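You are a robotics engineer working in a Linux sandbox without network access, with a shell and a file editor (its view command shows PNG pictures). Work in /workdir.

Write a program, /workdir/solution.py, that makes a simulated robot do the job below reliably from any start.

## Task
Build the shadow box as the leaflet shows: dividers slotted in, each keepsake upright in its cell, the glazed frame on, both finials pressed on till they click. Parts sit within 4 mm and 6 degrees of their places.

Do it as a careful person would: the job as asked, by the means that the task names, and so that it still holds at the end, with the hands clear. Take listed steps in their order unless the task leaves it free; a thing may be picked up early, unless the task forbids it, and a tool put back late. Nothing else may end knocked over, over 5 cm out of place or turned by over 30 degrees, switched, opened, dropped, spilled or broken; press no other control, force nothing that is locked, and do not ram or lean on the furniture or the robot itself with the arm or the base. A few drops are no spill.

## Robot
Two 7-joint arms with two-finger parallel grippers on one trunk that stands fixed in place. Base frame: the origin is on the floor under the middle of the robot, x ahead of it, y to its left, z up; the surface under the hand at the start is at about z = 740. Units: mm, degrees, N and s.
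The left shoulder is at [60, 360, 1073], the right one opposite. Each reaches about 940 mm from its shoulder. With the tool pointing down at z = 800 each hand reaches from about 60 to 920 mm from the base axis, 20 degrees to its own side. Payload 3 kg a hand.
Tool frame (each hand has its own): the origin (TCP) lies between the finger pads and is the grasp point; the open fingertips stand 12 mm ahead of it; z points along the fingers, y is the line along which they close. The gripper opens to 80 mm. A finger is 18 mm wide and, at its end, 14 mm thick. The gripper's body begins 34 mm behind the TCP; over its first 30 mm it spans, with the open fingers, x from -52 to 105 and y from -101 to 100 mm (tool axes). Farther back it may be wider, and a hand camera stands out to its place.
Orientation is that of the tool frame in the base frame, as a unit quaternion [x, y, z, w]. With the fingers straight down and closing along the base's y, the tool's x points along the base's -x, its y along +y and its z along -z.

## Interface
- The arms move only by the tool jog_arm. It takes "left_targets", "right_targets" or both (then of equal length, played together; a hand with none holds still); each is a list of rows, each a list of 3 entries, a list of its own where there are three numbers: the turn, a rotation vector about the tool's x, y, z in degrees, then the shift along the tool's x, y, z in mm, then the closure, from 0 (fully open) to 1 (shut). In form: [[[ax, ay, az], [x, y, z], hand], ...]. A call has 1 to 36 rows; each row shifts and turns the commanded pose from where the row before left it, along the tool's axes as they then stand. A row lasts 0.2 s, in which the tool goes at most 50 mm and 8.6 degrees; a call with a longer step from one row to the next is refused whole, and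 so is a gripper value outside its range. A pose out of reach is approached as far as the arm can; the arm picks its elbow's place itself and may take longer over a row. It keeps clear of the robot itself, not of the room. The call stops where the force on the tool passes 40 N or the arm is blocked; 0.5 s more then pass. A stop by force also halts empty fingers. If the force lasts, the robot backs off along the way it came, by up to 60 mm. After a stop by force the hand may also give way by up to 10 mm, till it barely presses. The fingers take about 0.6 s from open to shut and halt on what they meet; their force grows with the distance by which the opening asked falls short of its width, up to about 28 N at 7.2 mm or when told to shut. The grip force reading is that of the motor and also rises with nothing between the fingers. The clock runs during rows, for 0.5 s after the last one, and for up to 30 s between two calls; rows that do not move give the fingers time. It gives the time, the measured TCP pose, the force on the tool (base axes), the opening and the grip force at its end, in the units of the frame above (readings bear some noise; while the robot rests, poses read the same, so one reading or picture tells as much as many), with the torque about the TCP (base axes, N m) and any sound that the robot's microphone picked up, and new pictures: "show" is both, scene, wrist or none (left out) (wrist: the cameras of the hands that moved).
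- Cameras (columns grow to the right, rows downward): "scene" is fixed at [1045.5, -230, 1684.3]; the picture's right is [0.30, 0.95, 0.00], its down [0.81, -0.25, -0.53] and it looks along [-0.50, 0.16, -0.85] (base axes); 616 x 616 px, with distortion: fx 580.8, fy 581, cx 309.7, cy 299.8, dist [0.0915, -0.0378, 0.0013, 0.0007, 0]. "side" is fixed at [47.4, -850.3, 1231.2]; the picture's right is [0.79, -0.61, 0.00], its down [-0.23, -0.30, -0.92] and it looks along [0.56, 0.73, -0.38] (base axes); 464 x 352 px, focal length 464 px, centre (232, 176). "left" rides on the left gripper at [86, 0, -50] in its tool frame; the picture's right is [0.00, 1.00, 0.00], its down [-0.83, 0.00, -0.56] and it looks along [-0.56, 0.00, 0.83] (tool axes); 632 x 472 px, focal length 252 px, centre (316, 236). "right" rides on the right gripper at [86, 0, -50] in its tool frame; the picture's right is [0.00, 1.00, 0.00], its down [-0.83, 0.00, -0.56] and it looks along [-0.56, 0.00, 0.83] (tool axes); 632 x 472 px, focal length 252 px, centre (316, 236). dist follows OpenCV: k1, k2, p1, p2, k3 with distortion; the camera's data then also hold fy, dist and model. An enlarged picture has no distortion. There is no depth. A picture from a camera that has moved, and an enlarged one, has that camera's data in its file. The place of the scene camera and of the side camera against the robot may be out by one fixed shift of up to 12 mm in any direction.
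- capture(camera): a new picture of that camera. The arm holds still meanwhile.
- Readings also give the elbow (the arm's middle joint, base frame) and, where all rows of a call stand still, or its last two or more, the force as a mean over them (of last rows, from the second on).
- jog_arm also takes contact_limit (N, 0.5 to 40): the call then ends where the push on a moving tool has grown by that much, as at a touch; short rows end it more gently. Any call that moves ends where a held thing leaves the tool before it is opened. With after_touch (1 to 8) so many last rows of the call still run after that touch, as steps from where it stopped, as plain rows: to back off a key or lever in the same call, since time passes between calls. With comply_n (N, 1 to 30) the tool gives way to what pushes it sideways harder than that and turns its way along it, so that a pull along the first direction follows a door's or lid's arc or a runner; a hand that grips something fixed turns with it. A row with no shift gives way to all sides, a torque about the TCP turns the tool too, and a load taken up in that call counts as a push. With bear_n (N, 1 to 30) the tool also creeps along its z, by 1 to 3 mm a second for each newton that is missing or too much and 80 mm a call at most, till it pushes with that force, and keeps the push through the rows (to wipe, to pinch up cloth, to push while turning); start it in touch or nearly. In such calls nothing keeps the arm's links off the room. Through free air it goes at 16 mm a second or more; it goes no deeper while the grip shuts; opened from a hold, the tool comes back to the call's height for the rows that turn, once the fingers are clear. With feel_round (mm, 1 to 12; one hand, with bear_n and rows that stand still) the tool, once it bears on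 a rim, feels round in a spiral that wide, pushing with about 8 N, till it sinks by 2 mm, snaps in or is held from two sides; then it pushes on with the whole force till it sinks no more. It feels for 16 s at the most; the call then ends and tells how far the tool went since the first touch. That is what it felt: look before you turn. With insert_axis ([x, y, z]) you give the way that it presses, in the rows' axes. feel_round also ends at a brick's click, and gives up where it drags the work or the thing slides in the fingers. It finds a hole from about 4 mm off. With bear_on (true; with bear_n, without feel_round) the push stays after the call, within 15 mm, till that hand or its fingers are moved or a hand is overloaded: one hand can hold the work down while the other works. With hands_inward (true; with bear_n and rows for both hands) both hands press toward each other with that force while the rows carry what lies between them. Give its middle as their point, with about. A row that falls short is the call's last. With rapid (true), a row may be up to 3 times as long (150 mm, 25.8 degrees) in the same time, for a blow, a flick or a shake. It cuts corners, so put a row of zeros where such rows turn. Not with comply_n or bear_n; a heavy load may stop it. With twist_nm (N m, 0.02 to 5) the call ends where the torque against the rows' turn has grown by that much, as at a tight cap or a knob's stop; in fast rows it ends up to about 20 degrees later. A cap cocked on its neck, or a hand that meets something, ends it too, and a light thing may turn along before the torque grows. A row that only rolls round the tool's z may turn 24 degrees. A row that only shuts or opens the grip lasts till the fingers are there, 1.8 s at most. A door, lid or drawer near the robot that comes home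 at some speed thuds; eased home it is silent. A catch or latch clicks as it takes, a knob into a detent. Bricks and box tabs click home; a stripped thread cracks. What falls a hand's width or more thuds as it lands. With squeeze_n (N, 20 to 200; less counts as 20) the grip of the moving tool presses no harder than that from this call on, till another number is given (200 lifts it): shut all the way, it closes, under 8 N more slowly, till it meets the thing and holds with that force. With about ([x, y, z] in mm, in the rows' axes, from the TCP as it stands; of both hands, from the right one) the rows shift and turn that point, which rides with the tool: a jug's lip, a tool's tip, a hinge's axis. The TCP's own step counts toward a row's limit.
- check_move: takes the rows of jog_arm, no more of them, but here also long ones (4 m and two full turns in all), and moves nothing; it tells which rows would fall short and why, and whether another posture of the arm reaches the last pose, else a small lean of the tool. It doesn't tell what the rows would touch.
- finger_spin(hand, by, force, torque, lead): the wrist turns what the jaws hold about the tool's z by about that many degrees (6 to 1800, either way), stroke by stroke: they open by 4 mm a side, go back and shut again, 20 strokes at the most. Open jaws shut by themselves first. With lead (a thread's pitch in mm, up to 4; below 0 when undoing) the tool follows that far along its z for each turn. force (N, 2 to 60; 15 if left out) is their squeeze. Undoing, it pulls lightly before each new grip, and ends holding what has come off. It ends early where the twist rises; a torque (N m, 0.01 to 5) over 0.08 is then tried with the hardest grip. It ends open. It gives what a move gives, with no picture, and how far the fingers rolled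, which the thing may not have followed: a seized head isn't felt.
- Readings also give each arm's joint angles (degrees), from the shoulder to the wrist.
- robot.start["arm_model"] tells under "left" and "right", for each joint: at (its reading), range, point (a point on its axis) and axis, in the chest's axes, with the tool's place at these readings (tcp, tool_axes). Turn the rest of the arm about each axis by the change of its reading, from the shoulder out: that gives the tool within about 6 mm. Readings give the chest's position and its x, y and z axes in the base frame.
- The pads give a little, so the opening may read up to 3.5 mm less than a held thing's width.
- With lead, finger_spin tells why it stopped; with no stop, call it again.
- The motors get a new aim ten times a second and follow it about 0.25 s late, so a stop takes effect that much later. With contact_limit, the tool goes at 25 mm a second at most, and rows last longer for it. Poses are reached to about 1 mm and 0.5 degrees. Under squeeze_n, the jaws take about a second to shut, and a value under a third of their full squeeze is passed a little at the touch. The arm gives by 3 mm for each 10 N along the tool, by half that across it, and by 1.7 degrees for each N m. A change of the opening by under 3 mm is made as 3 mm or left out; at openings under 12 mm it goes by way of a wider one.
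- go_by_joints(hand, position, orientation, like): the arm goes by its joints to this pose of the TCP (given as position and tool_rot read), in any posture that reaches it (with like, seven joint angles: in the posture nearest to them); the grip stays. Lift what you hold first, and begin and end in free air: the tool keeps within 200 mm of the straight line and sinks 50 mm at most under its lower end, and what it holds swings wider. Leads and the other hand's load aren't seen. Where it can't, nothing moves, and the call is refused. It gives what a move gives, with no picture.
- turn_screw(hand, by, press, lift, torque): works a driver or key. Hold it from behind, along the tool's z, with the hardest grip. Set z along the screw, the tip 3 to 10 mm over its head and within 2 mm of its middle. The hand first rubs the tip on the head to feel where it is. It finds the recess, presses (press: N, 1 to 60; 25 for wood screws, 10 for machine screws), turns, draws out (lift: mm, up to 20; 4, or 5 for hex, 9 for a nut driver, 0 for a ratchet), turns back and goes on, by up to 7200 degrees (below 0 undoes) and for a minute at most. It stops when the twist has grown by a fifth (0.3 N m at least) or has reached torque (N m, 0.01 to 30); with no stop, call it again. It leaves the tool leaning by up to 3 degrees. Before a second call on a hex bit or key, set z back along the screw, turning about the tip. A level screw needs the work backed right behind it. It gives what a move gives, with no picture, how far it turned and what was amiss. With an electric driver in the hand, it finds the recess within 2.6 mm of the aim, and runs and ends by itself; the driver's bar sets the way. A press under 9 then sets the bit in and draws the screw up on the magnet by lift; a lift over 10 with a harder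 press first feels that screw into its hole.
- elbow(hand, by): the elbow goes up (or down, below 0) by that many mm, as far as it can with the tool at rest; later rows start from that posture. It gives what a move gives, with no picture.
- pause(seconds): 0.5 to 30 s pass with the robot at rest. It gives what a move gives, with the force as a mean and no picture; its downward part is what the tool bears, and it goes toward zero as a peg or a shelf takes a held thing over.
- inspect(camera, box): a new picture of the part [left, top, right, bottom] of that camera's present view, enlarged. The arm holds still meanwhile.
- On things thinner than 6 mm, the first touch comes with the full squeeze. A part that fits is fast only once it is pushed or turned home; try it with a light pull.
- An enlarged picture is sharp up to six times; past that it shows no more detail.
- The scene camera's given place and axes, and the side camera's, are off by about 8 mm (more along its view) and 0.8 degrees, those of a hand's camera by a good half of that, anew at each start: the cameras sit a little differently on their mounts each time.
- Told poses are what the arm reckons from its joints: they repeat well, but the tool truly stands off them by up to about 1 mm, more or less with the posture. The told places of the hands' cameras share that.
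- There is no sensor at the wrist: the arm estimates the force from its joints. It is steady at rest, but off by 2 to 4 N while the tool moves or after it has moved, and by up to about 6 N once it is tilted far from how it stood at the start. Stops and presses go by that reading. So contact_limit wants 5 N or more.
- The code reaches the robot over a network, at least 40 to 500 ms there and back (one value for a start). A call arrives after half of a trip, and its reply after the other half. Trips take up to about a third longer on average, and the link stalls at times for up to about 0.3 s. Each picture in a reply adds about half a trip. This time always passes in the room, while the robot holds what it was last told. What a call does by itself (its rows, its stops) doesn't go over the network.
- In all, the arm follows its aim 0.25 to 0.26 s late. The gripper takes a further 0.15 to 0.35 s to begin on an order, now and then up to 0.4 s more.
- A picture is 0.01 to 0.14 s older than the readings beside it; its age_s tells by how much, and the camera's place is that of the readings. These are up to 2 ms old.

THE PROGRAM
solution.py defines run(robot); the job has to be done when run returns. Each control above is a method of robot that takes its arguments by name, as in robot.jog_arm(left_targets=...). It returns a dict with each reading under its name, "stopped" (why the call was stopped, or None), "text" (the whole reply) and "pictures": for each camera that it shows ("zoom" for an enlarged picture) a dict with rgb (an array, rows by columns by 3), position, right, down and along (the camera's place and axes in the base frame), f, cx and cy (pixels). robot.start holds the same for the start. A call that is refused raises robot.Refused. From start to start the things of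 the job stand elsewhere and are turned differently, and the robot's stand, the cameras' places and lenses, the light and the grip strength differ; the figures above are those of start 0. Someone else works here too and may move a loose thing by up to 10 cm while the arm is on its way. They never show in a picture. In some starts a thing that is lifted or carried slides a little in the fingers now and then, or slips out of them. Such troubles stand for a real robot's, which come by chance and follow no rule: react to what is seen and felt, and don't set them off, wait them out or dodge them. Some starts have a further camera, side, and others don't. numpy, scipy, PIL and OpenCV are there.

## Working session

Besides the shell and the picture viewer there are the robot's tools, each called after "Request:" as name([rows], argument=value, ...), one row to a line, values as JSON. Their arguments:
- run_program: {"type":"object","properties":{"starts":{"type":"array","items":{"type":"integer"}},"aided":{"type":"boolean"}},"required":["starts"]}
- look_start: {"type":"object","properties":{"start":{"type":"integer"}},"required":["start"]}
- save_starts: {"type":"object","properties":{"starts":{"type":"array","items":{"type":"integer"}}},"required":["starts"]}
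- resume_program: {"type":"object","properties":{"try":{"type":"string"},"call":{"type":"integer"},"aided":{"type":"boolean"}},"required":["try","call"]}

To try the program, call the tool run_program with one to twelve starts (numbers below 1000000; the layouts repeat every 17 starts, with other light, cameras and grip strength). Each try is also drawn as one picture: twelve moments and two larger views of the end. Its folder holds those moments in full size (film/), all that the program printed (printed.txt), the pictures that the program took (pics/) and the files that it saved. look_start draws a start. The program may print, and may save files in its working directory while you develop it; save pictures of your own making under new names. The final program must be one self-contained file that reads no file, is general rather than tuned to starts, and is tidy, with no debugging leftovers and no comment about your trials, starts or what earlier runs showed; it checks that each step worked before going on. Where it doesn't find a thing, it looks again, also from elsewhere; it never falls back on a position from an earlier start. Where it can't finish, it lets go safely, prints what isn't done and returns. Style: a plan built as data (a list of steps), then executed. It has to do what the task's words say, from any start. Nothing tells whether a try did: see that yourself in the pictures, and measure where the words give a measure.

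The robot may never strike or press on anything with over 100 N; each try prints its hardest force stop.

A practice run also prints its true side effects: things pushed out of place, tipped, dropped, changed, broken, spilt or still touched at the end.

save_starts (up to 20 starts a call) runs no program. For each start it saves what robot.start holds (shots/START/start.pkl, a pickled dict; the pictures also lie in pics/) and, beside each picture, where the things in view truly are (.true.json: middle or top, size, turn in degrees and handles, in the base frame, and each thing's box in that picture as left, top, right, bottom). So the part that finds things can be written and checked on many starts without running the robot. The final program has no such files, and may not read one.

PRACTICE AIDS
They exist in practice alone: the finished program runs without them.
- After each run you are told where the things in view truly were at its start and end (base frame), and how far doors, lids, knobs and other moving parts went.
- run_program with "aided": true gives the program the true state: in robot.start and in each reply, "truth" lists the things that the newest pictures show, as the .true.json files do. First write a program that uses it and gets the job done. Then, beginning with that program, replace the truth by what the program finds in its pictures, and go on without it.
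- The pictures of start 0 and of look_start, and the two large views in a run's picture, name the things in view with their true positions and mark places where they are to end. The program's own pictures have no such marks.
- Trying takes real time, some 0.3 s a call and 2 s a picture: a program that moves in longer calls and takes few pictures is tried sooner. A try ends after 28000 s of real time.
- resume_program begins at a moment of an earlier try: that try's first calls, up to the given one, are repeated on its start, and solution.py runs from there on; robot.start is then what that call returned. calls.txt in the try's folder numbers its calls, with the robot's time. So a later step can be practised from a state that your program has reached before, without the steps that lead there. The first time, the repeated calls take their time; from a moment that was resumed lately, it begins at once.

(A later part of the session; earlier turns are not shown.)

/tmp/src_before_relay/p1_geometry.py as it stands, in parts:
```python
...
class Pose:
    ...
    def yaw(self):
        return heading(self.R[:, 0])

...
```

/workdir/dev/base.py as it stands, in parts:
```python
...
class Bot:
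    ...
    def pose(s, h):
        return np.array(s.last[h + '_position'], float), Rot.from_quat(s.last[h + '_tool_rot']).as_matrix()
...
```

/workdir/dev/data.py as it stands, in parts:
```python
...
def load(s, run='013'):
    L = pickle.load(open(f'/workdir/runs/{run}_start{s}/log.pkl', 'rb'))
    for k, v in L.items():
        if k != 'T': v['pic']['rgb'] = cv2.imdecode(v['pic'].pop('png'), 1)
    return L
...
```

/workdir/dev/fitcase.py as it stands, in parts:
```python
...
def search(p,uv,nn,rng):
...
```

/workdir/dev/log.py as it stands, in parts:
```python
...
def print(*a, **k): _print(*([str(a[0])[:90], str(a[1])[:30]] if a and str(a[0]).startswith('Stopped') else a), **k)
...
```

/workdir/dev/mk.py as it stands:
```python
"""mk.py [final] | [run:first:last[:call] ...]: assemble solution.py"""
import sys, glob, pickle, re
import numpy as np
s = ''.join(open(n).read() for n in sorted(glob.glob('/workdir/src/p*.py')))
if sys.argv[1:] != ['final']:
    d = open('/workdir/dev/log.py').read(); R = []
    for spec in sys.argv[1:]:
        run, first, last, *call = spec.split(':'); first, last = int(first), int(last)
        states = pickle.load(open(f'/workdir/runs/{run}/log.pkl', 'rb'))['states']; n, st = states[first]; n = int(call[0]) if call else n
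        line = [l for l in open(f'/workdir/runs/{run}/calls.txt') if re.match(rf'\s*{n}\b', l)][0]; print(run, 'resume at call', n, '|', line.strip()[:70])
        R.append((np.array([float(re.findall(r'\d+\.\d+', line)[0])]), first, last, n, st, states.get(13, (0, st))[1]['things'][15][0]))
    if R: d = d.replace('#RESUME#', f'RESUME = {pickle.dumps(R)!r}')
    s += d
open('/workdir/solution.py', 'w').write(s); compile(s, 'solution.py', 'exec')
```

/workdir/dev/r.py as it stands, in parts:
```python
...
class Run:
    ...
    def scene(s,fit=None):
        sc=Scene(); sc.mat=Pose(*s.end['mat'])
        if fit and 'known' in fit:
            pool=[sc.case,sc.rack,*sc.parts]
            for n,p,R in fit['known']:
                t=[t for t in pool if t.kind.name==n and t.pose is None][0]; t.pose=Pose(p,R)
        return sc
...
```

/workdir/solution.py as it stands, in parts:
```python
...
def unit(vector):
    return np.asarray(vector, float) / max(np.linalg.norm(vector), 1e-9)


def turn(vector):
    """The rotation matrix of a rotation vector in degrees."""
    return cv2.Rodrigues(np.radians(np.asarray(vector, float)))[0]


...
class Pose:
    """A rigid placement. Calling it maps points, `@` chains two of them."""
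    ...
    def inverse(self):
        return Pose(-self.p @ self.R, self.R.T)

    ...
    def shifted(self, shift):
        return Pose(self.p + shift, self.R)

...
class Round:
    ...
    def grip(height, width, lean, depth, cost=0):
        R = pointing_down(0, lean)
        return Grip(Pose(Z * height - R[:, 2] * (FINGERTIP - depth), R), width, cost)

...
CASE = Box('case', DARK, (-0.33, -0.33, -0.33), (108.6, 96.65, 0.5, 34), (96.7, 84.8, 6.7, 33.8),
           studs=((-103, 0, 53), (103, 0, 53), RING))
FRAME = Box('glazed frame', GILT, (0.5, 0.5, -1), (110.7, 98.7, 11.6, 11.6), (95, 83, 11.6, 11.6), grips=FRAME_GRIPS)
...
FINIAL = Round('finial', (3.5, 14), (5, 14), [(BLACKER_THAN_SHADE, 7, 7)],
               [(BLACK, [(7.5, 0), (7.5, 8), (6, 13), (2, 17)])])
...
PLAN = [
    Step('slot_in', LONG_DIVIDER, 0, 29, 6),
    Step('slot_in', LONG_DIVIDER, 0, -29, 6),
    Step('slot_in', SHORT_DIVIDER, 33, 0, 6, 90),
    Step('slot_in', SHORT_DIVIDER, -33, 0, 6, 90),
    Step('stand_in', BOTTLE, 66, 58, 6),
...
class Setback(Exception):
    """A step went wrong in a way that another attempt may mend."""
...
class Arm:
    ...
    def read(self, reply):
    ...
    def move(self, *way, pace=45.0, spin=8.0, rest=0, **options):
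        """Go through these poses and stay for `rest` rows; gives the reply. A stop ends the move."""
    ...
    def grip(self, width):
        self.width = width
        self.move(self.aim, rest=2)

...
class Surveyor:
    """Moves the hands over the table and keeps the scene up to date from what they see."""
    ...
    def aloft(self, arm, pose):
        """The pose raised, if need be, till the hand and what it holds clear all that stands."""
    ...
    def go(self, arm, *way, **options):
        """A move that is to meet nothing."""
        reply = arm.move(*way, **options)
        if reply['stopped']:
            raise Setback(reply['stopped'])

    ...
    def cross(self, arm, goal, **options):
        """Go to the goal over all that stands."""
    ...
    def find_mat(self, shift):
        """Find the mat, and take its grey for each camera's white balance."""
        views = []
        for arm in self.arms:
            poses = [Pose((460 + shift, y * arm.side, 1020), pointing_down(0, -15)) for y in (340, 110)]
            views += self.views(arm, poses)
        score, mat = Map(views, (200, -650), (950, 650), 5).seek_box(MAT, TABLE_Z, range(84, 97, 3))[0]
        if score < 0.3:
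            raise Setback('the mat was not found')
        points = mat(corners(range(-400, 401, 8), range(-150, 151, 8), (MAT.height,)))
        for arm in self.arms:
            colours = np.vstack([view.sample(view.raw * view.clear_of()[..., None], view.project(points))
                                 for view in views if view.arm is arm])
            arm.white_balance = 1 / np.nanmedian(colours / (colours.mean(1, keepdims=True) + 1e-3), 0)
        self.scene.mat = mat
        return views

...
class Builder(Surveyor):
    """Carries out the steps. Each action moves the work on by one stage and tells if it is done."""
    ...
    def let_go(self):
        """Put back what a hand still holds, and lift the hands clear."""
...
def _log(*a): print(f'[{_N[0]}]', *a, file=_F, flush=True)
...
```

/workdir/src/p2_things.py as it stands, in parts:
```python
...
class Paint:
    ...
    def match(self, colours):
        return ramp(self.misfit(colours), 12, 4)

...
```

View /workdir/runs/041_start154/film.png

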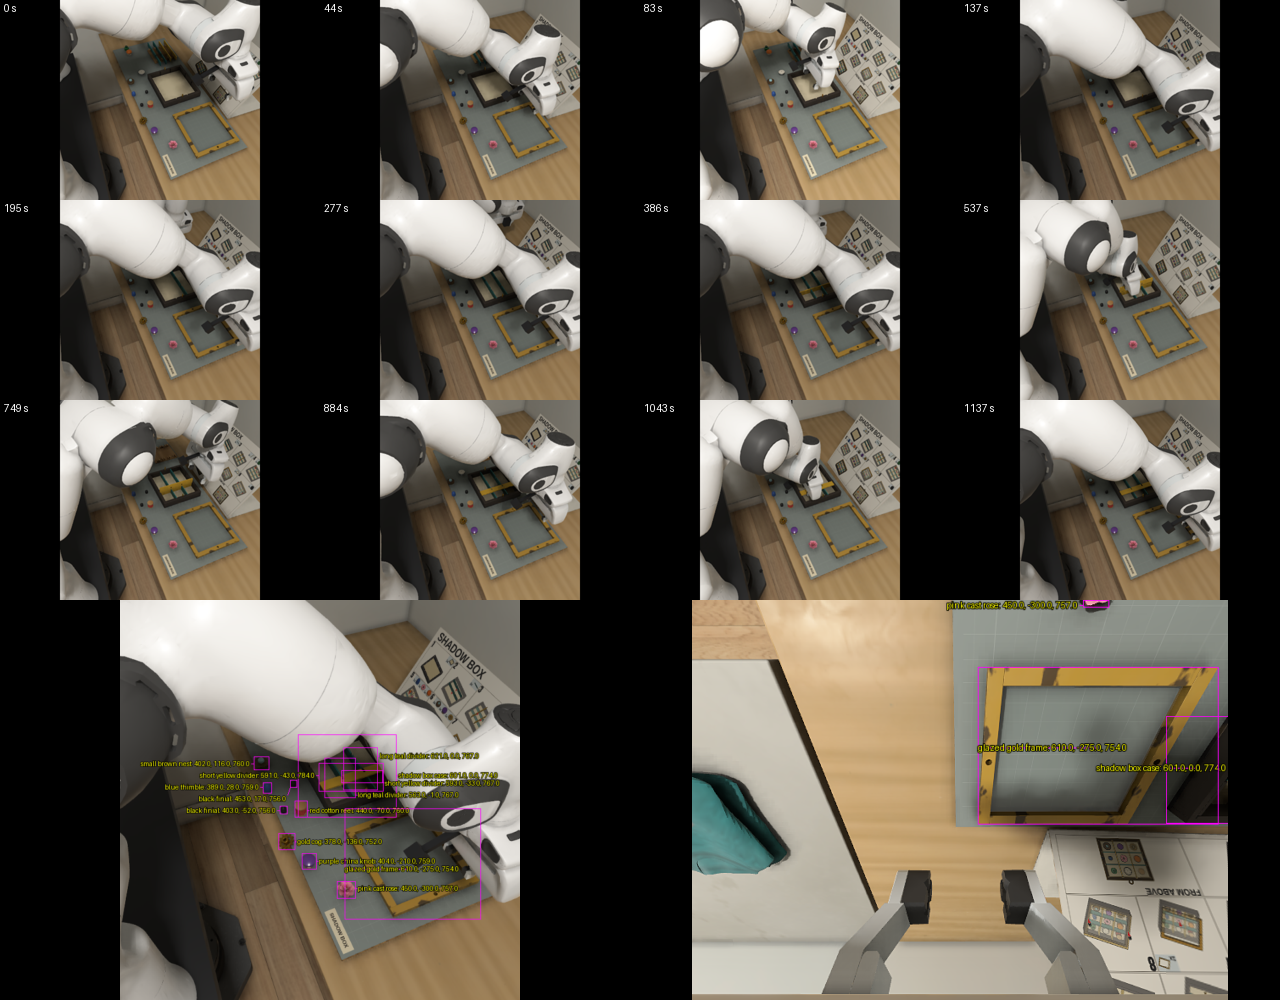

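```bash
cd /workdir; cat > dev/hook_slip.py <<'EOF'
ATTEMPTS = 8
_carry = Builder.carry; _co = Builder.carry_out; _ex = Surveyor.examine; _S = {}
def _forced(s, arm, goal):
    if 'rng' not in _S:
        rng = _S['rng'] = np.random.default_rng(int(s.arms[0].first_view.raw.sum()) % 10**6)
        _S['steps'] = {int(rng.integers(4)), *map(int, rng.choice(range(4, 13), NKEEP, replace=False)), int(rng.integers(14, 16))}
        if rng.random() < 0.25: _S['steps'].add(13)
    rng = _S['rng']; i = PLAN.index(s.todo[0]) if s.todo[0] in PLAN else -1
    if i not in _S['steps']: return _carry(s, arm, goal)
    _S['steps'].discard(i); kind = arm.load.thing.kind
    start, end = s.aloft(arm, arm.aim), s.aloft(arm, goal @ arm.load.pose.inverse)
    for _ in range(20):
        p = start.p + rng.uniform(0.0, 0.85) * (end.p - start.p)
        if i < 4 or i > 12 or (np.abs(s.scene.case.pose.inverse(p)[:2]) > CASE.half + 25).any(): break
    if isinstance(kind, Divider): R = turn(arm.load.thing.pose.R[:, 0] * rng.uniform(-25, 25))
    elif kind is FRAME: R = np.eye(3)
    else: R = turn(unit(np.cross(p - arm.shoulder, Z)) * rng.uniform(*((0, 40) if kind is FINIAL else TILTS)))
    mid = s.aloft(arm, Pose(p, R @ start.R))
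    s.go(arm, start, mid, rest=1); arm.grip(arm.opening + 20); arm.move(arm.aim.shifted(Z * 30), rest=3); arm.grip(0)
    raise Setback(f'SLIP {i}')
def _carry_out(s, step):
    _S['lost'] = 0
    try: _co(s, step)
    except (Setback, KeyError) as e:
        _log('FAILED', step, e); _FAILED.append(PLAN.index(step) if step in PLAN else -1); s.let_go()
def _examine(s, t, *a):
    try: return _ex(s, t, *a)
    except Setback as e:
        if 'not found' in str(e):
            _S['lost'] += 1
            if _S['lost'] > 1: raise KeyError('lost')
        raise
_FAILED = []; Builder.carry = _forced; Builder.carry_out = _carry_out; Surveyor.examine = _examine
_am = Builder.amend; Builder.amend = lambda s: None if _FAILED else _am(s)
_fin = _final
def _final(rb): _fin(rb); _SUM.insert(0, f'FAILED {_FAILED}')
NKEEP, TILTS = 3, (30, 70)
EOF
python dev/mk.py; cat dev/hook_slip.py >> solution.py; python -c "compile(open('/workdir/solution.py').read(),'s','exec')"
```

```text
(no output)
```

Request:
run_program(starts=[170,171,172,173,175,177,178,180], aided=true)

```text
start 170: the program ran to its end; ended at 2328 s after 1623 calls; force stops 0; side effects: none; picture: runs/042_start170/film.png
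truly, at the start (base frame, mm): shadow box case middle [650.0, -50.0, 774.0], turned -90.0 degrees; long teal divider middle [644.0, 220.0, 766.0], turned -90.0 degrees; short yellow divider middle [712.0, 220.0, 766.0], turned -90.0 degrees; long teal divider middle [678.0, 220.0, 766.0], turned -90.0 degrees; short yellow divider middle [746.0, 220.0, 766.0], turned -90.0 degrees; red cotton reel middle [448.0, 124.0, 760.0], turned -81.0 degrees; white watch face middle [521.0, 180.0, 753.0], turned -175.0 degrees; tiny green ink bottle middle [471.0, 337.0, 760.0], turned -143.0 degrees; orange toadstool middle [552.0, 320.0, 761.0], turned 178.0 degrees; pink cast rose middle [492.0, -105.0, 757.0], turned 73.0 degrees; blue thimble middle [466.0, 247.0, 759.0], turned 77.0 degrees; gold cog middle [421.0, -127.0, 751.0], turned 123.0 degrees; purple china knob middle [441.0, -229.0, 759.0], turned 149.0 degrees; small brown nest middle [426.0, 45.0, 757.0], turned -133.0 degrees; glazed gold frame middle [601.0, -415.0, 754.0], turned 90.0 degrees; black finial middle [565.0, -189.0, 756.0], turned 158.0 degrees
truly, at the end (base frame, mm): shadow box case middle [647.0, -46.0, 774.0], turned -89.0 degrees; long teal divider middle [608.0, -47.0, 767.0], turned -89.0 degrees; short yellow divider middle [638.0, -79.0, 767.0], turned -179.0 degrees; long teal divider middle [667.0, -46.0, 767.0], turned -90.0 degrees; short yellow divider middle [638.0, -13.0, 767.0], turned 0.0 degrees; red cotton reel middle [696.0, 21.0, 766.0], turned -80.0 degrees; white watch face middle [695.0, -45.0, 759.0], turned -176.0 degrees; tiny green ink bottle middle [696.0, -110.0, 766.0], turned -141.0 degrees; orange toadstool middle [636.0, 21.0, 767.0], turned 143.0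 degrees; pink cast rose middle [638.0, -44.0, 763.0], turned 39.0 degrees; blue thimble middle [637.0, -111.0, 765.0], turned 41.0 degrees; gold cog middle [491.0, 8.0, 754.0], turned 16.0 degrees; purple china knob middle [580.0, -46.0, 765.0], turned 114.0 degrees; small brown nest middle [580.0, -112.0, 766.0], turned -128.0 degrees; glazed gold frame middle [637.0, -46.0, 788.0], turned 91.0 degrees; black finial middle [639.0, -149.0, 803.0], turned 87.0 degrees
solution.py:1938: RuntimeWarning: invalid value encountered in scalar divide
  _wrap(Surveyor, 'settle', lambda r, s, k, ps, p: _log('    settle', len(ps), _P(r), 'up ratio', round(evidence(ps, r) / evidence(ps, climb(ps, k.lying(p(k.middle), Z), (1, 1, 1, 0, 0))), 3)))
solution.py:1938: RuntimeWarning: divide by zero encountered in scalar divide
  _wrap(Surveyor, 'settle', lambda r, s, k, ps, p: _log('    settle', len(ps), _P(r), 'up ratio', round(evidence(ps, r) / evidence(ps, climb(ps, k.lying(p(k.middle), Z), (1, 1, 1, 0, 0))), 3)))
2060s cpu 146s n 1623 FAILED [12, 15]; FINAL ; 170:SLIP 2; 194:relay; 350:watch face has been moved; 617:SLIP 10; 622:left hand fell short; 699:SLIP 11; 770:SLIP 12; 897:cog was not found; 1015:cog was not found; 1142:SLIP 15; 1380:finial was not found; 1615:finial was not found

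start 171: the program ran to its end; ended at 7545 s after 4296 calls; force stops 2, the hardest at 48 N; side effects: pressed on wallx+ with the arm or base; picture: runs/042_start171/film.png
truly, at the start (base frame, mm): shadow box case middle [600.0, 0.0, 774.0], turned -90.0 degrees; long teal divider middle [594.0, 270.0, 766.0], turned -90.0 degrees; short yellow divider middle [662.0, 270.0, 766.0], turned -90.0 degrees; long teal divider middle [628.0, 270.0, 766.0], turned -90.0 degrees; short yellow divider middle [696.0, 270.0, 766.0], turned -90.0 degrees; red cotton reel middle [440.0, -70.0, 760.0], turned -90.0 degrees; white watch face middle [478.0, 160.0, 753.0], turned -177.0 degrees; tiny green ink bottle middle [465.0, 394.0, 760.0], turned -85.0 degrees; orange toadstool middle [467.0, 349.0, 761.0], turned -180.0 degrees; pink cast rose middle [450.0, -300.0, 757.0], turned -153.0 degrees; blue thimble middle [389.0, 28.0, 759.0], turned -169.0 degrees; gold cog middle [378.0, -136.0, 752.0], turned -122.0 degrees; purple china knob middle [404.0, -210.0, 759.0], turned -6.0 degrees; small brown nest middle [402.0, 116.0, 760.0], turned 145.0 degrees; glazed gold frame middle [610.0, -275.0, 754.0], turned -90.0 degrees; black finial middle [453.0, 17.0, 756.0], turned -131.0 degrees
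truly, at the end (base frame, mm): shadow box case middle [602.0, 1.0, 774.0], turned -90.0 degrees; long teal divider middle [562.0, 2.0, 767.0], turned -90.0 degrees; short yellow divider middle [596.0, 50.0, 783.0], turned -103.0 degrees; long teal divider middle [622.0, 2.0, 767.0], turned -90.0 degrees; short yellow divider middle [697.0, 270.0, 766.0], turned -90.0 degrees; red cotton reel middle [651.0, 70.0, 766.0], turned -134.0 degrees; white watch face middle [662.0, -8.0, 771.0], turned -50.0 degrees; tiny green ink bottle middle [650.0, -64.0, 766.0], turned -97.0 degrees; orange toadstool middle [421.0, 61.0, 761.0], turned -92.0 degrees; pink cast rose middle [448.0, -160.0, 757.0], turned 68.0 degrees; blue thimble middle [592.0, -64.0, 765.0], turned -172.0 degrees; gold cog middle [534.0, 67.0, 760.0], turned -123.0 degrees; purple china knob middle [534.0, 1.0, 765.0], turned -7.0 degrees; small brown nest middle [534.0, -65.0, 766.0], turned 145.0 degrees; glazed gold frame middle [592.0, 2.0, 792.0], turned -90.0 degrees; black finial middle [571.0, -54.0, 795.0], turned -94.0 degrees
solution.py:1938: RuntimeWarning: invalid value encountered in scalar divide
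  _wrap(Surveyor, 'settle', lambda r, s, k, ps, p: _log('    settle', len(ps), _P(r), 'up ratio', round(evidence(ps, r) / evidence(ps, climb(ps, k.lying(p(k.middle), Z), (1, 1, 1, 0, 0))), 3)))
solution.py:1938: RuntimeWarning: divide by zero encountered in scalar divide
  _wrap(Surveyor, 'settle', lambda r, s, k, ps, p: _log('    settle', len(ps), _P(r), 'up ratio', round(evidence(ps, r) / evidence(ps, climb(ps, k.lying(p(k.middle), Z), (1, 1, 1, 0, 0))), 3)))
6588s cpu 362s n 4296 FAILED [2, 3, 5, 8, 9, 13, 14, 15]; FINAL short [ 3.5 16.  15.5]t90 watch [11.5 -9.  11.5]t90 cotton[ 0.5  3.  -0.5]t0 glazed[-0.5  1.   4.2]t2 finial[-21.5  48.   -8. ]t88; 169:SLIP 2; 193:relay; 216:fingers met something on their way to sh; 257:relay; 282:fingers met something on their way to sh; 323:relay; 348:fingers met som

start 172: the program ran to its end; ended at 2507 s after 1653 calls; force stops 0; side effects: none; picture: runs/042_start172/film.png
truly, at the start (base frame, mm): shadow box case middle [599.0, 0.0, 774.0], turned -90.0 degrees; long teal divider middle [594.0, 270.0, 766.0], turned -90.0 degrees; short yellow divider middle [662.0, 270.0, 766.0], turned -90.0 degrees; long teal divider middle [628.0, 270.0, 766.0], turned -90.0 degrees; short yellow divider middle [696.0, 270.0, 766.0], turned -90.0 degrees; red cotton reel middle [404.0, -351.0, 760.0], turned -147.0 degrees; white watch face middle [506.0, 202.0, 753.0], turned 19.0 degrees; tiny green ink bottle middle [416.0, -81.0, 760.0], turned 164.0 degrees; orange toadstool middle [456.0, 298.0, 761.0], turned -46.0 degrees; pink cast rose middle [375.0, 9.0, 753.0], turned 77.0 degrees; blue thimble middle [372.0, 206.0, 751.0], turned -144.0 degrees; gold cog middle [440.0, 70.0, 754.0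], turned -90.0 degrees; purple china knob middle [468.0, -182.0, 759.0], turned -120.0 degrees; small brown nest middle [373.0, 139.0, 756.0], turned -34.0 degrees; glazed gold frame middle [610.0, -275.0, 754.0], turned -90.0 degrees; black finial middle [437.0, -275.0, 756.0], turned 143.0 degrees
truly, at the end (base frame, mm): shadow box case middle [598.0, 2.0, 774.0], turned -91.0 degrees; long teal divider middle [560.0, 2.0, 767.0], turned -91.0 degrees; short yellow divider middle [589.0, -32.0, 767.0], turned -1.0 degrees; long teal divider middle [618.0, 2.0, 767.0], turned -91.0 degrees; short yellow divider middle [588.0, 36.0, 767.0], turned 180.0 degrees; red cotton reel middle [647.0, 67.0, 766.0], turned -147.0 degrees; white watch face middle [647.0, 1.0, 759.0], turned 17.0 degrees; tiny green ink bottle middle [646.0, -63.0, 766.0], turned 163.0 degrees; orange toadstool middle [590.0, 67.0, 767.0], turned -83.0 degrees; pink cast rose middle [588.0, 2.0, 763.0], turned 39.0 degrees; blue thimble middle [588.0, -64.0, 765.0], turned 8.0 degrees; gold cog middle [532.0, 70.0, 760.0], turned -92.0 degrees; purple china knob middle [530.0, 2.0, 765.0], turned -134.0 degrees; small brown nest middle [530.0, -62.0, 766.0], turned 168.0 degrees; glazed gold frame middle [588.0, 3.0, 788.0], turned -90.0 degrees; black finial middle [606.0, 40.0, 792.0], turned 104.0 degrees
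solution.py:1938: RuntimeWarning: invalid value encountered in scalar divide
  _wrap(Surveyor, 'settle', lambda r, s, k, ps, p: _log('    settle', len(ps), _P(r), 'up ratio', round(evidence(ps, r) / evidence(ps, climb(ps, k.lying(p(k.middle), Z), (1, 1, 1, 0, 0))), 3)))
solution.py:1938: RuntimeWarning: divide by zero encountered in scalar divide
  _wrap(Surveyor, 'settle', lambda r, s, k, ps, p: _log('    settle', len(ps), _P(r), 'up ratio', round(evidence(ps, r) / evidence(ps, climb(ps, k.lying(p(k.middle), Z), (1, 1, 1, 0, 0))), 3)))
2188s cpu 176s n 1653 FAILED [15]; FINAL ; 220:SLIP 3; 244:relay; 448:SLIP 7; U; 477:fingers met something on their way to th; 506:fingers missed thimble; 558:aside thimble; 589:aside thimble; 768:nest has been moved; 801:SLIP 10; 806:left hand fell short; 845:fingers missed nest; 859:aside nest; 946:SLIP 11; 1167:SLIP 15; 1402:finial was not found;

start 173: the program ran to its end; ended at 3544 s after 2279 calls; force stops 2, the hardest at 53 N; side effects: none; picture: runs/042_start173/film.png
truly, at the start (base frame, mm): shadow box case middle [639.0, -80.0, 774.0], turned 179.0 degrees; long teal divider middle [644.0, 220.0, 766.0], turned -90.0 degrees; short yellow divider middle [712.0, 220.0, 766.0], turned -90.0 degrees; long teal divider middle [678.0, 220.0, 766.0], turned -90.0 degrees; short yellow divider middle [746.0, 220.0, 766.0], turned -90.0 degrees; red cotton reel middle [438.0, -140.0, 760.0], turned -33.0 degrees; white watch face middle [504.0, 171.0, 753.0], turned 36.0 degrees; tiny green ink bottle middle [567.0, 186.0, 760.0], turned 102.0 degrees; orange toadstool middle [493.0, 250.0, 761.0], turned 81.0 degrees; pink cast rose middle [490.0, -190.0, 757.0], turned -90.0 degrees; blue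 thimble middle [516.0, 348.0, 759.0], turned 118.0 degrees; gold cog middle [508.0, -270.0, 754.0], turned 134.0 degrees; purple china knob middle [477.0, 9.0, 759.0], turned -134.0 degrees; small brown nest middle [442.0, 187.0, 760.0], turned -21.0 degrees; glazed gold frame middle [674.0, -404.0, 754.0], turned 174.0 degrees; black finial middle [452.0, -73.0, 756.0], turned 163.0 degrees
truly, at the end (base frame, mm): shadow box case middle [631.0, -85.0, 774.0], turned 179.0 degrees; long teal divider middle [630.0, -105.0, 767.0], turned 179.0 degrees; short yellow divider middle [597.0, -75.0, 767.0], turned -91.0 degrees; long teal divider middle [631.0, -47.0, 767.0], turned -1.0 degrees; short yellow divider middle [665.0, -76.0, 767.0], turned -91.0 degrees; red cotton reel middle [696.0, -134.0, 766.0], turned 20.0 degrees; white watch face middle [632.0, -133.0, 759.0], turned 26.0 degrees; tiny green ink bottle middle [564.0, -133.0, 766.0], turned -11.0 degrees; orange toadstool middle [697.0, -77.0, 767.0], turned 26.0 degrees; pink cast rose middle [630.0, -77.0, 763.0], turned -37.0 degrees; blue thimble middle [564.0, -76.0, 765.0], turned 116.0 degrees; gold cog middle [697.0, -19.0, 760.0], turned -173.0 degrees; purple china knob middle [631.0, -19.0, 765.0], turned 172.0 degrees; small brown nest middle [566.0, -17.0, 766.0], turned -21.0 degrees; glazed gold frame middle [631.0, -77.0, 788.0], turned 179.0 degrees; black finial middle [528.0, -74.0, 803.0], turned 162.0 degrees
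solution.py:1938: RuntimeWarning: invalid value encountered in scalar divide
  _wrap(Surveyor, 'settle', lambda r, s, k, ps, p: _log('    settle', len(ps), _P(r), 'up ratio', round(evidence(ps, r) / evidence(ps, climb(ps, k.lying(p(k.middle), Z), (1, 1, 1, 0, 0))), 3)))
solution.py:1938: RuntimeWarning: divide by zero encountered in scalar divide
  _wrap(Surveyor, 'settle', lambda r, s, k, ps, p: _log('    settle', len(ps), _P(r), 'up ratio', round(evidence(ps, r) / evidence(ps, climb(ps, k.lying(p(k.middle), Z), (1, 1, 1, 0, 0))), 3)))
3268s cpu 293s n 2279 FAILED [5, 15]; FINAL watch [ 1.8  0.5 -0.5]t180; 89:SLIP 0; 115:relay; 162:long divider would not go down; 388:SLIP 4; 416:aside ink bottle; 426:fingers missed ink bottle; 440:aside ink bottle; 447:fingers missed ink bottle; 461:aside ink bottle; 471:fingers missed ink bottle; 485:aside ink bottle; 512:aside ink bottle; 609:SLI

start 175: the program ran to its end; ended at 3166 s after 1836 calls; force stops 0; side effects: none; picture: runs/042_start175/film.png
truly, at the start (base frame, mm): shadow box case middle [500.0, -50.0, 774.0], turned -90.0 degrees; long teal divider middle [494.0, 220.0, 766.0], turned -90.0 degrees; short yellow divider middle [562.0, 220.0, 766.0], turned -90.0 degrees; long teal divider middle [528.0, 220.0, 766.0], turned -90.0 degrees; short yellow divider middle [596.0, 220.0, 766.0], turned -90.0 degrees; red cotton reel middle [355.0, 113.0, 760.0], turned 80.0 degrees; white watch face middle [318.0, -64.0, 753.0], turned 73.0 degrees; tiny green ink bottle middle [288.0, 88.0, 760.0], turned -112.0 degrees; orange toadstool middle [454.0, 322.0, 761.0], turned 59.0 degrees; pink cast rose middle [278.0, -152.0, 754.0], turned 103.0 degrees; blue thimble middle [366.0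, 316.0, 759.0], turned 175.0 degrees; gold cog middle [305.0, -309.0, 754.0], turned 174.0 degrees; purple china knob middle [315.0, 255.0, 759.0], turned 65.0 degrees; small brown nest middle [300.0, 175.0, 760.0], turned -56.0 degrees; glazed gold frame middle [510.0, -325.0, 754.0], turned -90.0 degrees; black finial middle [277.0, 30.0, 748.0], turned -25.0 degrees
truly, at the end (base frame, mm): shadow box case middle [499.0, -50.0, 774.0], turned -91.0 degrees; long teal divider middle [511.0, 216.0, 765.0], turned -88.0 degrees; short yellow divider middle [490.0, -84.0, 767.0], turned -1.0 degrees; long teal divider middle [519.0, -50.0, 767.0], turned -91.0 degrees; short yellow divider middle [491.0, -17.0, 767.0], turned -1.0 degrees; red cotton reel middle [549.0, 14.0, 766.0], turned 73.0 degrees; white watch face middle [318.0, -64.0, 753.0], turned 73.0 degrees; tiny green ink bottle middle [547.0, -117.0, 766.0], turned -113.0 degrees; orange toadstool middle [490.0, 16.0, 767.0], turned 95.0 degrees; pink cast rose middle [491.0, -51.0, 763.0], turned 140.0 degrees; blue thimble middle [488.0, -117.0, 765.0], turned -151.0 degrees; gold cog middle [434.0, 17.0, 760.0], turned 136.0 degrees; purple china knob middle [433.0, -49.0, 765.0], turned 169.0 degrees; small brown nest middle [430.0, -116.0, 766.0], turned 118.0 degrees; glazed gold frame middle [490.0, -50.0, 788.0], turned -91.0 degrees; black finial middle [491.0, 53.0, 803.0], turned -26.0 degrees
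2997s cpu 348s n 1836 FAILED [1, 5, 14]; FINAL long d[58.5 -0.7 -0.5]t0; 22:right camera did not make out case; 154:SLIP 1; 180:relay; 203:fingers met something on their way to lo; 249:relay; 271:fingers met something on their way to lo; 316:relay; 339:fingers met something on their way to lo; 383:relay; 404:fingers met something on their way to lo;

start 177: the program ran to its end; ended at 3655 s after 2092 calls; force stops 0; side effects: none; picture: runs/042_start177/film.png
truly, at the start (base frame, mm): shadow box case middle [600.0, 0.0, 774.0], turned -90.0 degrees; long teal divider middle [594.0, 270.0, 766.0], turned -90.0 degrees; short yellow divider middle [662.0, 270.0, 766.0], turned -90.0 degrees; long teal divider middle [628.0, 270.0, 766.0], turned -90.0 degrees; short yellow divider middle [696.0, 270.0, 766.0], turned -90.0 degrees; red cotton reel middle [370.0, 57.0, 756.0], turned -87.0 degrees; white watch face middle [380.0, 293.0, 752.0], turned 73.0 degrees; tiny green ink bottle middle [418.0, 224.0, 760.0], turned -128.0 degrees; orange toadstool middle [433.0, 172.0, 761.0], turned 165.0 degrees; pink cast rose middle [386.0, -335.0, 757.0], turned 98.0 degrees; blue thimble middle [581.0, 446.0, 749.0], turned -1.0 degrees; gold cog middle [646.0, -167.0, 754.0], turned 123.0 degrees; purple china knob middle [510.0, -146.0, 759.0], turned -110.0 degrees; small brown nest middle [523.0, 155.0, 760.0], turned -88.0 degrees; glazed gold frame middle [649.0, -356.0, 754.0], turned -158.0 degrees; black finial middle [427.0, -181.0, 756.0], turned -141.0 degrees
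truly, at the end (base frame, mm): shadow box case middle [602.0, 4.0, 774.0], turned -90.0 degrees; long teal divider middle [564.0, 4.0, 767.0], turned -90.0 degrees; short yellow divider middle [593.0, -30.0, 767.0], turned 0.0 degrees; long teal divider middle [622.0, 4.0, 767.0], turned -90.0 degrees; short yellow divider middle [592.0, 37.0, 767.0], turned 0.0 degrees; red cotton reel middle [19.0, 174.0, 60.0], turned 59.0 degrees; white watch face middle [649.0, 2.0, 759.0], turned 110.0 degrees; tiny green ink bottle middle [650.0, -62.0, 766.0], turned -130.0 degrees; orange toadstool middle [590.0, 70.0, 767.0], turned 130.0 degrees; pink cast rose middle [592.0, 5.0, 763.0], turned 65.0 degrees; blue thimble middle [593.0, -63.0, 765.0], turned -32.0 degrees; gold cog middle [534.0, 70.0, 760.0], turned 122.0 degrees; purple china knob middle [534.0, 3.0, 765.0], turned -145.0 degrees; small brown nest middle [535.0, -63.0, 766.0], turned -88.0 degrees; glazed gold frame middle [593.0, 4.0, 788.0], turned -90.0 degrees; black finial middle [427.0, -181.0, 756.0], turned -141.0 degrees
solution.py:1938: RuntimeWarning: invalid value encountered in scalar divide
  _wrap(Surveyor, 'settle', lambda r, s, k, ps, p: _log('    settle', len(ps), _P(r), 'up ratio', round(evidence(ps, r) / evidence(ps, climb(ps, k.lying(p(k.middle), Z), (1, 1, 1, 0, 0))), 3)))
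3590s cpu 184s n 2092 FAILED [6, 14, 15]; FINAL watch [-1.5 -2.  -0.5]t0; 131:SLIP 1; 379:SLIP 6; 384:left hand fell short; 506:cotton reel was not found; 624:cotton reel was not found; 632:aside thimble; 727:SLIP 8; U; 896:SLIP 11; 1054:SLIP 14; 1260:finial was not found; 1485:finial was not found; 1630:left hand fell short; 1863:finial was not foun

start 178: the program ran to its end; ended at 4256 s after 2298 calls; force stops 0; side effects: none; picture: runs/042_start178/film.png
truly, at the start (base frame, mm): shadow box case middle [650.0, -50.0, 774.0], turned -90.0 degrees; long teal divider middle [644.0, 220.0, 766.0], turned -90.0 degrees; short yellow divider middle [712.0, 220.0, 766.0], turned -90.0 degrees; long teal divider middle [678.0, 220.0, 766.0], turned -90.0 degrees; short yellow divider middle [746.0, 220.0, 766.0], turned -90.0 degrees; red cotton reel middle [426.0, 29.0, 758.0], turned -137.0 degrees; white watch face middle [541.0, 235.0, 753.0], turned 14.0 degrees; tiny green ink bottle middle [466.0, 187.0, 760.0], turned -132.0 degrees; orange toadstool middle [497.0, 108.0, 761.0], turned -108.0 degrees; pink cast rose middle [436.0, -288.0, 757.0], turned -119.0 degrees; blue thimble middle [457.0, 273.0, 759.0], turned -120.0 degrees; gold cog middle [419.0, -114.0, 750.0], turned 152.0 degrees; purple china knob middle [447.0, -52.0, 759.0], turned -89.0 degrees; small brown nest middle [493.0, 326.0, 760.0], turned 117.0 degrees; glazed gold frame middle [638.0, -349.0, 754.0], turned -4.0 degrees; black finial middle [425.0, -336.0, 748.0], turned 60.0 degrees
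truly, at the end (base frame, mm): shadow box case middle [650.0, -50.0, 774.0], turned -88.0 degrees; long teal divider middle [612.0, -51.0, 767.0], turned -88.0 degrees; short yellow divider middle [641.0, -84.0, 767.0], turned 2.0 degrees; long teal divider middle [670.0, -49.0, 767.0], turned -88.0 degrees; short yellow divider middle [640.0, -16.0, 767.0], turned 2.0 degrees; red cotton reel middle [697.0, 18.0, 766.0], turned -133.0 degrees; white watch face middle [658.0, 111.0, 753.0], turned 121.0 degrees; tiny green ink bottle middle [700.0, -114.0, 766.0], turned -132.0 degrees; orange toadstool middle [637.0, 18.0, 767.0], turned -142.0 degrees; pink cast rose middle [640.0, -48.0, 763.0], turned -153.0 degrees; blue thimble middle [643.0, -115.0, 765.0], turned 40.0 degrees; gold cog middle [580.0, 14.0, 760.0], turned 157.0 degrees; purple china knob middle [582.0, -51.0, 765.0], turned -122.0 degrees; small brown nest middle [585.0, -118.0, 766.0], turned 63.0 degrees; glazed gold frame middle [641.0, -49.0, 788.0], turned 92.0 degrees; black finial middle [594.0, -228.0, 755.0], turned 0.0 degrees
4052s cpu 622s n 2298 FAILED [5, 10, 14, 15]; FINAL toadst[-1.2  2.4  0. ]t0; 132:SLIP 1; 170:relay; 424:SLIP 5; 511:aside watch face; 511:no hand can get at watch face; 582:aside watch face; 582:no hand can get at watch face; 741:watch face was not found; 913:watch face was not found; 981:SLIP 7; U; 1048:aside thimble; 1052:thimble has been moved; 1

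start 180: the program ran to its end; ended at 2634 s after 1812 calls; force stops 1, the hardest at 122 N; side effects: none; picture: runs/042_start180/film.png
truly, at the start (base frame, mm): shadow box case middle [549.0, 0.0, 774.0], turned -90.0 degrees; long teal divider middle [544.0, 270.0, 766.0], turned -90.0 degrees; short yellow divider middle [612.0, 270.0, 766.0], turned -90.0 degrees; long teal divider middle [578.0, 270.0, 766.0], turned -90.0 degrees; short yellow divider middle [646.0, 270.0, 766.0], turned -90.0 degrees; red cotton reel middle [324.0, -238.0, 757.0], turned 108.0 degrees; white watch face middle [426.0, 231.0, 753.0], turned -76.0 degrees; tiny green ink bottle middle [398.0, 411.0, 760.0], turned -159.0 degrees; orange toadstool middle [405.0, 299.0, 761.0], turned 177.0 degrees; pink cast rose middle [414.0, -343.0, 757.0], turned -35.0 degrees; blue thimble middle [453.0, 360.0, 759.0], turned 41.0 degrees; gold cog middle [325.0, 46.0, 751.0], turned -32.0 degrees; purple china knob middle [408.0, 159.0, 759.0], turned -41.0 degrees; small brown nest middle [343.0, 301.0, 760.0], turned -34.0 degrees; glazed gold frame middle [560.0, -275.0, 754.0], turned -90.0 degrees; black finial middle [349.0, -327.0, 756.0], turned 26.0 degrees
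truly, at the end (base frame, mm): shadow box case middle [548.0, 0.0, 774.0], turned -91.0 degrees; long teal divider middle [509.0, 1.0, 767.0], turned -91.0 degrees; short yellow divider middle [538.0, -33.0, 767.0], turned -1.0 degrees; long teal divider middle [568.0, 0.0, 767.0], turned -91.0 degrees; short yellow divider middle [539.0, 34.0, 767.0], turned -1.0 degrees; red cotton reel middle [596.0, 66.0, 766.0], turned 107.0 degrees; white watch face middle [598.0, -1.0, 759.0], turned -77.0 degrees; tiny green ink bottle middle [595.0, -69.0, 766.0], turned -162.0 degrees; orange toadstool middle [540.0, 66.0, 767.0], turned -148.0 degrees; pink cast rose middle [538.0, -1.0, 763.0], turned -7.0 degrees; blue thimble middle [538.0, -67.0, 765.0], turned 4.0 degrees; gold cog middle [483.0, 67.0, 760.0], turned 7.0 degrees; purple china knob middle [480.0, 1.0, 765.0], turned 53.0 degrees; small brown nest middle [479.0, -66.0, 766.0], turned -36.0 degrees; glazed gold frame middle [660.0, -22.0, 780.0], turned -89.0 degrees; black finial middle [467.0, 26.0, 761.0], turned -99.0 degrees
solution.py:1938: RuntimeWarning: invalid value encountered in scalar divide
  _wrap(Surveyor, 'settle', lambda r, s, k, ps, p: _log('    settle', len(ps), _P(r), 'up ratio', round(evidence(ps, r) / evidence(ps, climb(ps, k.lying(p(k.middle), Z), (1, 1, 1, 0, 0))), 3)))
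solution.py:1938: RuntimeWarning: divide by zero encountered in scalar divide
  _wrap(Surveyor, 'settle', lambda r, s, k, ps, p: _log('    settle', len(ps), _P(r), 'up ratio', round(evidence(ps, r) / evidence(ps, climb(ps, k.lying(p(k.middle), Z), (1, 1, 1, 0, 0))), 3)))
2310s cpu 232s n 1812 FAILED [13, 15]; FINAL ; 212:SLIP 3; 339:SLIP 5; 509:rose has been moved; 686:SLIP 11; 703:aside china knob; 795:SLIP 12; 881:SLIP 13; 1017:glazed frame was not found; 1158:glazed frame was not found; 1242:right hand fell short; 1293:SLIP 15; U; U; 1557:finial was not found; 1805:finial was not found
```

```bash
cd /workdir; cat > dev/slips.py <<'EOF'
import sys,re,pickle,glob
K={'ink bottle':'bottle','watch face':'watch','cotton reel':'reel','china knob':'knob','glazed frame':'frame','long divider':'teal','short divider':'yellow'}
for d in sorted(glob.glob(f'runs/{sys.argv[1]}*')):
    T=open(d+'/log.txt').read().split('\n'); steps=[]
    for l in T:
        m=re.match(r'\[(\d+)\] STEP (\d+) \w+ \w+ the (.*) at',l)
        if m: steps.append(dict(n=int(m[1]),i=int(m[2]),name=m[3],ev=[],first=None))
        elif steps:
            s=steps[-1]
            if 'SETBACK' in l: s['ev'].append(re.sub(r'\] +SETBACK','',l[1:]).replace('the ','').replace(s['name'],'').replace('on their way to','')[:30].strip())
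            elif 'FAILED' in l: s['ev'].append('FAILED')
            elif 'ASIDE' in l: s['ev'].append('as')
            elif 'handed' in l: s['ev'].append('handed')
            elif 'examined '+s['name'] in l and s['ev'] and not s['first']:
                m=re.search(r'\[(\d+)\].*(\[.*?\]) yaw \S+ tilt (\S+) ERR (\[.*\]) true tilt (\S+)',l)
                if m: s['first']=f'@{m[1]} {m[2]} t{m[3]} err{m[4]} tt{m[5]}'
    for s in steps:
        if len(s['ev'])>0 and any('SLIP' in e or 'FAILED' in e or 'left tool' in e for e in s['ev']):
            ev=[]; last=None
            for e in s['ev']:
                k=re.sub(r'^\d+ ','',e)
                if k not in [re.sub(r'^\d+ ','',x) for x in ev]: ev.append(e)
            print(re.sub(' +',' ',f"{d[-3:]} {s['i']} {K.get(s['name'],s['name'])} {s['first']} | {'; '.join(ev)}")[:230])
EOF
python dev/slips.py 042
```

```text
170 2 yellow @184 [680.5 131.6 771.8] t90.5 err[ 0. 0.3 -0.3] tt90 | 170 SLIP 2; handed
170 10 nest @637 [484.3 7.3 748.1] t0.0 err[0.3 0.3 0.1] tt0 | 617 SLIP 10; 622 left hand fell short
170 11 knob @713 [ 473.8 -197. 747.5] t0.0 err[-1.2 1. -0. ] tt0 | 699 SLIP 11
170 12 cog None | 770 SLIP 12; 897 was not found; FAILED
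170 15 finial None | 1142 SLIP 15; 1380 was not found; FAILED
171 2 yellow @183 [603.6 29.3 782.9] t91.4 err[ 1. -1.3 -1.4] tt90 | 169 SLIP 2; 216 fingers met something; FAILED
171 3 yellow @693 [616.8 35.2 782.7] t91.7 err[ 0.3 0. -1.7] tt90 | 663 fingers met something; FAILED
171 4 bottle @1175 [550.6 250.8 747.8] t0.0 err[ 0.6 -1.2 -0.7] tt0 | 1154 SLIP 4; 1159 left hand fell short; 1191 fingers missed
171 5 watch @1288 [525.2 244.8 747.2] t0.0 err[ 0.2 -0.2 -0.3] tt0 | 1261 has been moved; as; 1542 stopped in row 5 (right h; 1672 was not found; FAILED
171 7 thimble @1795 [447.4 -8.4 758.1] t94.6 err[ 0.7 -0.6 -0.8] tt96 | 1780 SLIP 7; as
171 8 rose @1917 [ 625.4 -141.6 763.6] t175.6 err[-0. -0.1 -2.2] tt180 | 1890 SLIP 8; as; 1937 stopped in row 18 (left h; 1988 stopped in row 26 (left h; 2069 stopped in row 2 (left ha; 2178 stopped in row 3 (left ha; FAILED
171 9 toadstool @2330 [494. 297.7 773.2] t179.3 err[ 1.2 -0.3 -0.8] tt180 | 2275 stopped in row 4 (left ha; as; handed; 2408 would not go down; FAILED
171 13 frame None | 2966 it did not come to rest i; FAILED
171 14 finial @3004 [473.6 -1.2 745.7] t0.0 err[ 0.6 0.8 -0.8] tt90 | 2991 SLIP 14; 3213 was not found; FAILED
171 15 finial None | 3573 left hand fell short; 3785 was not found; 3953 right hand fell short; FAILED
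172 3 yellow @234 [644.1 162.6 775.1] t91.1 err[ 0.6 0.1 -0.1] tt90 | 220 SLIP 3; handed
172 7 thimble @465 [416.9 149. 747.7] t19.6 err[ 3.9 -1.2 0. ] tt96 | 448 SLIP 7; 477 fingers met something; 506 fingers missed; as
172 10 nest @784 [376.7 139.1 745.4] t21.3 err[-0.7 0.1 0.6] tt22 | 768 has been moved; 801 SLIP 10; 806 left hand fell short; 845 fingers missed; as
172 11 knob @962 [ 499.4 -125.5 747.6] t0.0 err[-0.6 0.5 0.1] tt0 | 946 SLIP 11
172 15 finial None | 1167 SLIP 15; 1402 was not found; FAILED
173 0 teal @103 [622. 11.4 783.6] t89.8 err[-1.5 -2.7 -0.4] tt90 | 89 SLIP 0; handed; 162 would not go down
173 4 bottle @416 [610.8 52.7 765.8] t118.4 err[-0.3 -1.1 -1.1] tt119 | 388 SLIP 4; as; 426 fingers missed
173 5 watch @641 [594.2 96.6 748.2] t0.0 err[-0.8 -1.4 0.7] tt180 | 609 SLIP 5; 614 left hand fell short; as; 809 no hand can get at; FAILED
173 7 thimble @1303 [528.5 179.8 751.3] t51.4 err[ 2. -2.9 0.1] tt96 | 1286 SLIP 7; as
173 15 finial None | 1795 SLIP 15; 2030 was not found; FAILED
175 1 teal @168 [493. 213.9 764.3] t90.1 err[ 0.5 -0.1 -0.8] tt90 | 154 SLIP 1; 203 fingers met something; FAILED
175 5 watch @836 [553.9 25.8 751.3] t0.0 err[235.9 89.8 3.8] tt0 | as; 822 no hand can get at; FAILED
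175 10 nest @1155 [375.1 76.8 768.3] t138.2 err[ 0.6 -0.4 -0.6] tt139 | 1126 SLIP 10; as
175 11 knob @1288 [430. 87.6 770.5] t179.3 err[0.9 0.5 0. ] tt180 | 1256 SLIP 11; as; handed; 1351 has been moved
175 14 finial @1561 [ 484. -180.9 755.5] t90.0 err[ 200.3 -205.7 7.5] tt0 | 1526 SLIP 14; as; FAILED
177 1 teal @145 [566.3 90.6 779.7] t15.5 err[ 0.5 -0. -0.2] tt15 | 131 SLIP 1
177 6 reel None | 379 SLIP 6; 384 left hand fell short; 506 was not found; FAILED
177 8 rose @744 [ 468.4 -226.2 748. ] t0.0 err[ 0.4 0.8 -0.2] tt0 | 727 SLIP 8
177 11 knob @910 [ 524.7 -131.2 747.8] t0.0 err[0.7 0.8 0.3] tt0 | 896 SLIP 11
177 14 finial None | 1054 SLIP 14; 1260 was not found; FAILED
177 15 finial None | 1630 left hand fell short; 1863 was not found; FAILED
178 1 teal @158 [567.1 20.2 777.8] t92.2 err[-0.4 -0.2 -0.7] tt91 | 132 SLIP 1; handed
178 5 watch @511 [707.8 28.6 747.7] t10.7 err[ 48.8 -82.3 0.1] tt180 | 424 SLIP 5; as; 511 no hand can get at; 741 was not found; FAILED
178 7 thimble @1011 [457.6 268.3 752. ] t21.1 err[ 0.7 -1.1 4.3] tt96 | 981 SLIP 7; as; 1052 has been moved
178 10 nest @1299 [585.6 82.1 767.8] t134.3 err[0.8 0.1 0.4] tt138 | 1273 SLIP 10; as; 1312 fingers met something; handed; FAILED
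178 14 finial @1737 [ 653.8 -164.6 755.5] t90.0 err[1.2 0.4 0.5] tt104 | 1699 SLIP 14; as; 1786 slipped; 1968 would not go down; FAILED
178 15 finial @2090 [ 524.9 -227.2 755.5] t90.0 err[-77.6 0.5 0.5] tt90 | as; 2292 it did not come to rest i; FAILED
180 3 yellow @227 [643.3 259.8 757.4] t5.7 err[-0.7 -0.5 -0.2] tt5 | 212 SLIP 3
180 5 watch @359 [493.1 157.5 748. ] t0.0 err[-0.9 -0.5 -0.5] tt0 | 339 SLIP 5
180 11 knob @703 [419.3 147.4 758.5] t67.9 err[-0.2 0.3 -0.2] tt68 | 686 SLIP 11; as
180 12 cog @812 [357.9 56.5 747.4] t0.0 err[-1.1 -0.5 -0.6] tt0 | 795 SLIP 12
180 13 frame None | 881 SLIP 13; 1017 was not found; FAILED
180 15 finial @1268 [ 349.2 -327.1 747.3] t0.0 err[ 0.2 -0.1 -0.2] tt0 | 1242 right hand fell short; 1293 SLIP 15; 1557 was not found; FAILED
```

```bash
cd /workdir; for f in $(grep -l "held thing left" runs/0[0-3]*/log.txt); do python - $f <<'EOF'
import sys,re
T=open(sys.argv[1]).read().split('\n'); name=None; pick=None;put=None
for i,l in enumerate(T):
    m=re.match(r'\[(\d+)\] STEP (\d+) \w+ \w+ the (.*) at',l)
    if m: name=m[3]
    m=re.search(r'transfer .* pick (\[.*?\]).* put (\[.*?\])',l)
    if m: pick,put=m[1],m[2]
    if 'jog' in l and 'held thing left' in l:
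        at=re.search(r'\} (\[.*?\])',l)[1]
        tt=next((re.search(r'(\[[^\]]*\]) yaw.*true tilt (\S+)',x).groups() for x in T[i:] if 'examined '+name in x and 'true tilt' in x),None)
        print(re.sub(r'\.\d*| +(?= )','',f"{sys.argv[1][5:17]} {l.split()[0]} {name} pick{pick} put{put} at{at} {tt}"))
EOF
done; ls runs | grep -v -E "^0(3[6-9]|4)" | cut -c1-3 | uniq -c | awk '$1>2' | tr '\n' ' '
```

```text
035_start154 [215] short divider pick[698 286 778 ] put[575 33 779 ] at[662, 212, 834] ('[653 220 747]', '90')
035_start159 [481] rose pick[ 270 -115 764] put[484 -50 779 ] at[357, -89, 833] ('[ 379 -109 755]', '131')
035_start164 [86] long divider pick[577 219 778 ] put[569 -49 779 ] at[568, -15, 834] ('[575 55 760]', '90')
035_start166 [515] toadstool pick[563 336 771] put[689 64 779 ] at[678, 86, 833] ('[664 136 747]', '0')
035_start167 [203] short divider pick[559 270 778 ] put[488 -32 779 ] at[551, 233, 835] ('[560 234 753 ]', '0')
035_start167 [482] short divider pick[556 226 778 ] put[487 -33 779 ] at[555, 228, 804] ('[555 225 753 ]', '0')
      3 012      11 013      12 019      12 020      12 025      10 035 Traceback (most recent call last):
  File "<stdin>", line 10, in <module>
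  File "<stdin>", line 10, in <genexpr>
TypeError: can only concatenate str (not "NoneType") to str
Traceback (most recent call last):
  File "<stdin>", line 10, in <module>
  File "<stdin>", line 10, in <genexpr>
TypeError: can only concatenate str (not "NoneType") to str
Traceback (most recent call last):
  File "<stdin>", line 10, in <module>
  File "<stdin>", line 10, in <genexpr>
TypeError: can only concatenate str (not "NoneType") to str
Traceback (most recent call last):
  File "<stdin>", line 10, in <module>
  File "<stdin>", line 10, in <genexpr>
TypeError: can only concatenate str (not "NoneType") to str
Traceback (most recent call last):
  File "<stdin>", line 10, in <module>
  File "<stdin>", line 10, in <genexpr>
TypeError: can only concatenate str (not "NoneType") to str
```

```bash
cd /workdir; for f in $(grep -l -E "held thing left|SETBACK.*slipped" runs/0[0-2]*/log.txt runs/03[0-4]*/log.txt); do python - $f <<'EOF'
import sys,re
T=open(sys.argv[1]).read().split('\n'); name='?'; pick=None;put=None
for i,l in enumerate(T):
    m=re.search(r'STEP.* the (.*?) at',l)
    if m: name=m[1]
    m=re.search(r'transfer .* pick (\[.*?\]).* put (\[.*?\])',l)
    if m: pick,put=m[1],m[2]
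    if 'SETBACK' in l and ('held thing left' in l or 'slipped' in l):
        at=re.search(r'\} (\[.*?\])',T[i-1]); at=at and at[1]
        tt=next((re.search(r'(\[[^\]]*\]) yaw.*true tilt (\S+)',x).groups() for x in T[i:] if 'examined '+name in x and 'true tilt' in x),None)
        print(re.sub(r'\.\d*| +(?= )','',f"{sys.argv[1][5:17]} {l.split()[0]} {name} pick{pick} put{put} at{at} {tt}"))
EOF
done
```

```text
019_start105 [496] ? pick[669 -81 802 ] put[669 -79 779 ] atNone None
019_start105 [902] ? pick[440 187 775] put[569 -20 781 ] at[440, 187, 796] None
020_start121 [358] ? pick[561 -0 776] put[561 0 779 ] at[561, -1, 798] None
020_start129 [822] ? pick[ 350 -325 764] put[536 104 810] at[435, -127, 836] None
025_start140 [663] ? pick[ 419 -324 764] put[400 -52 798] at[419, -324, 785] None
025_start141 [107] ? pick[528 220 778 ] put[519 -48 779 ] at[527, 205, 834] None
```

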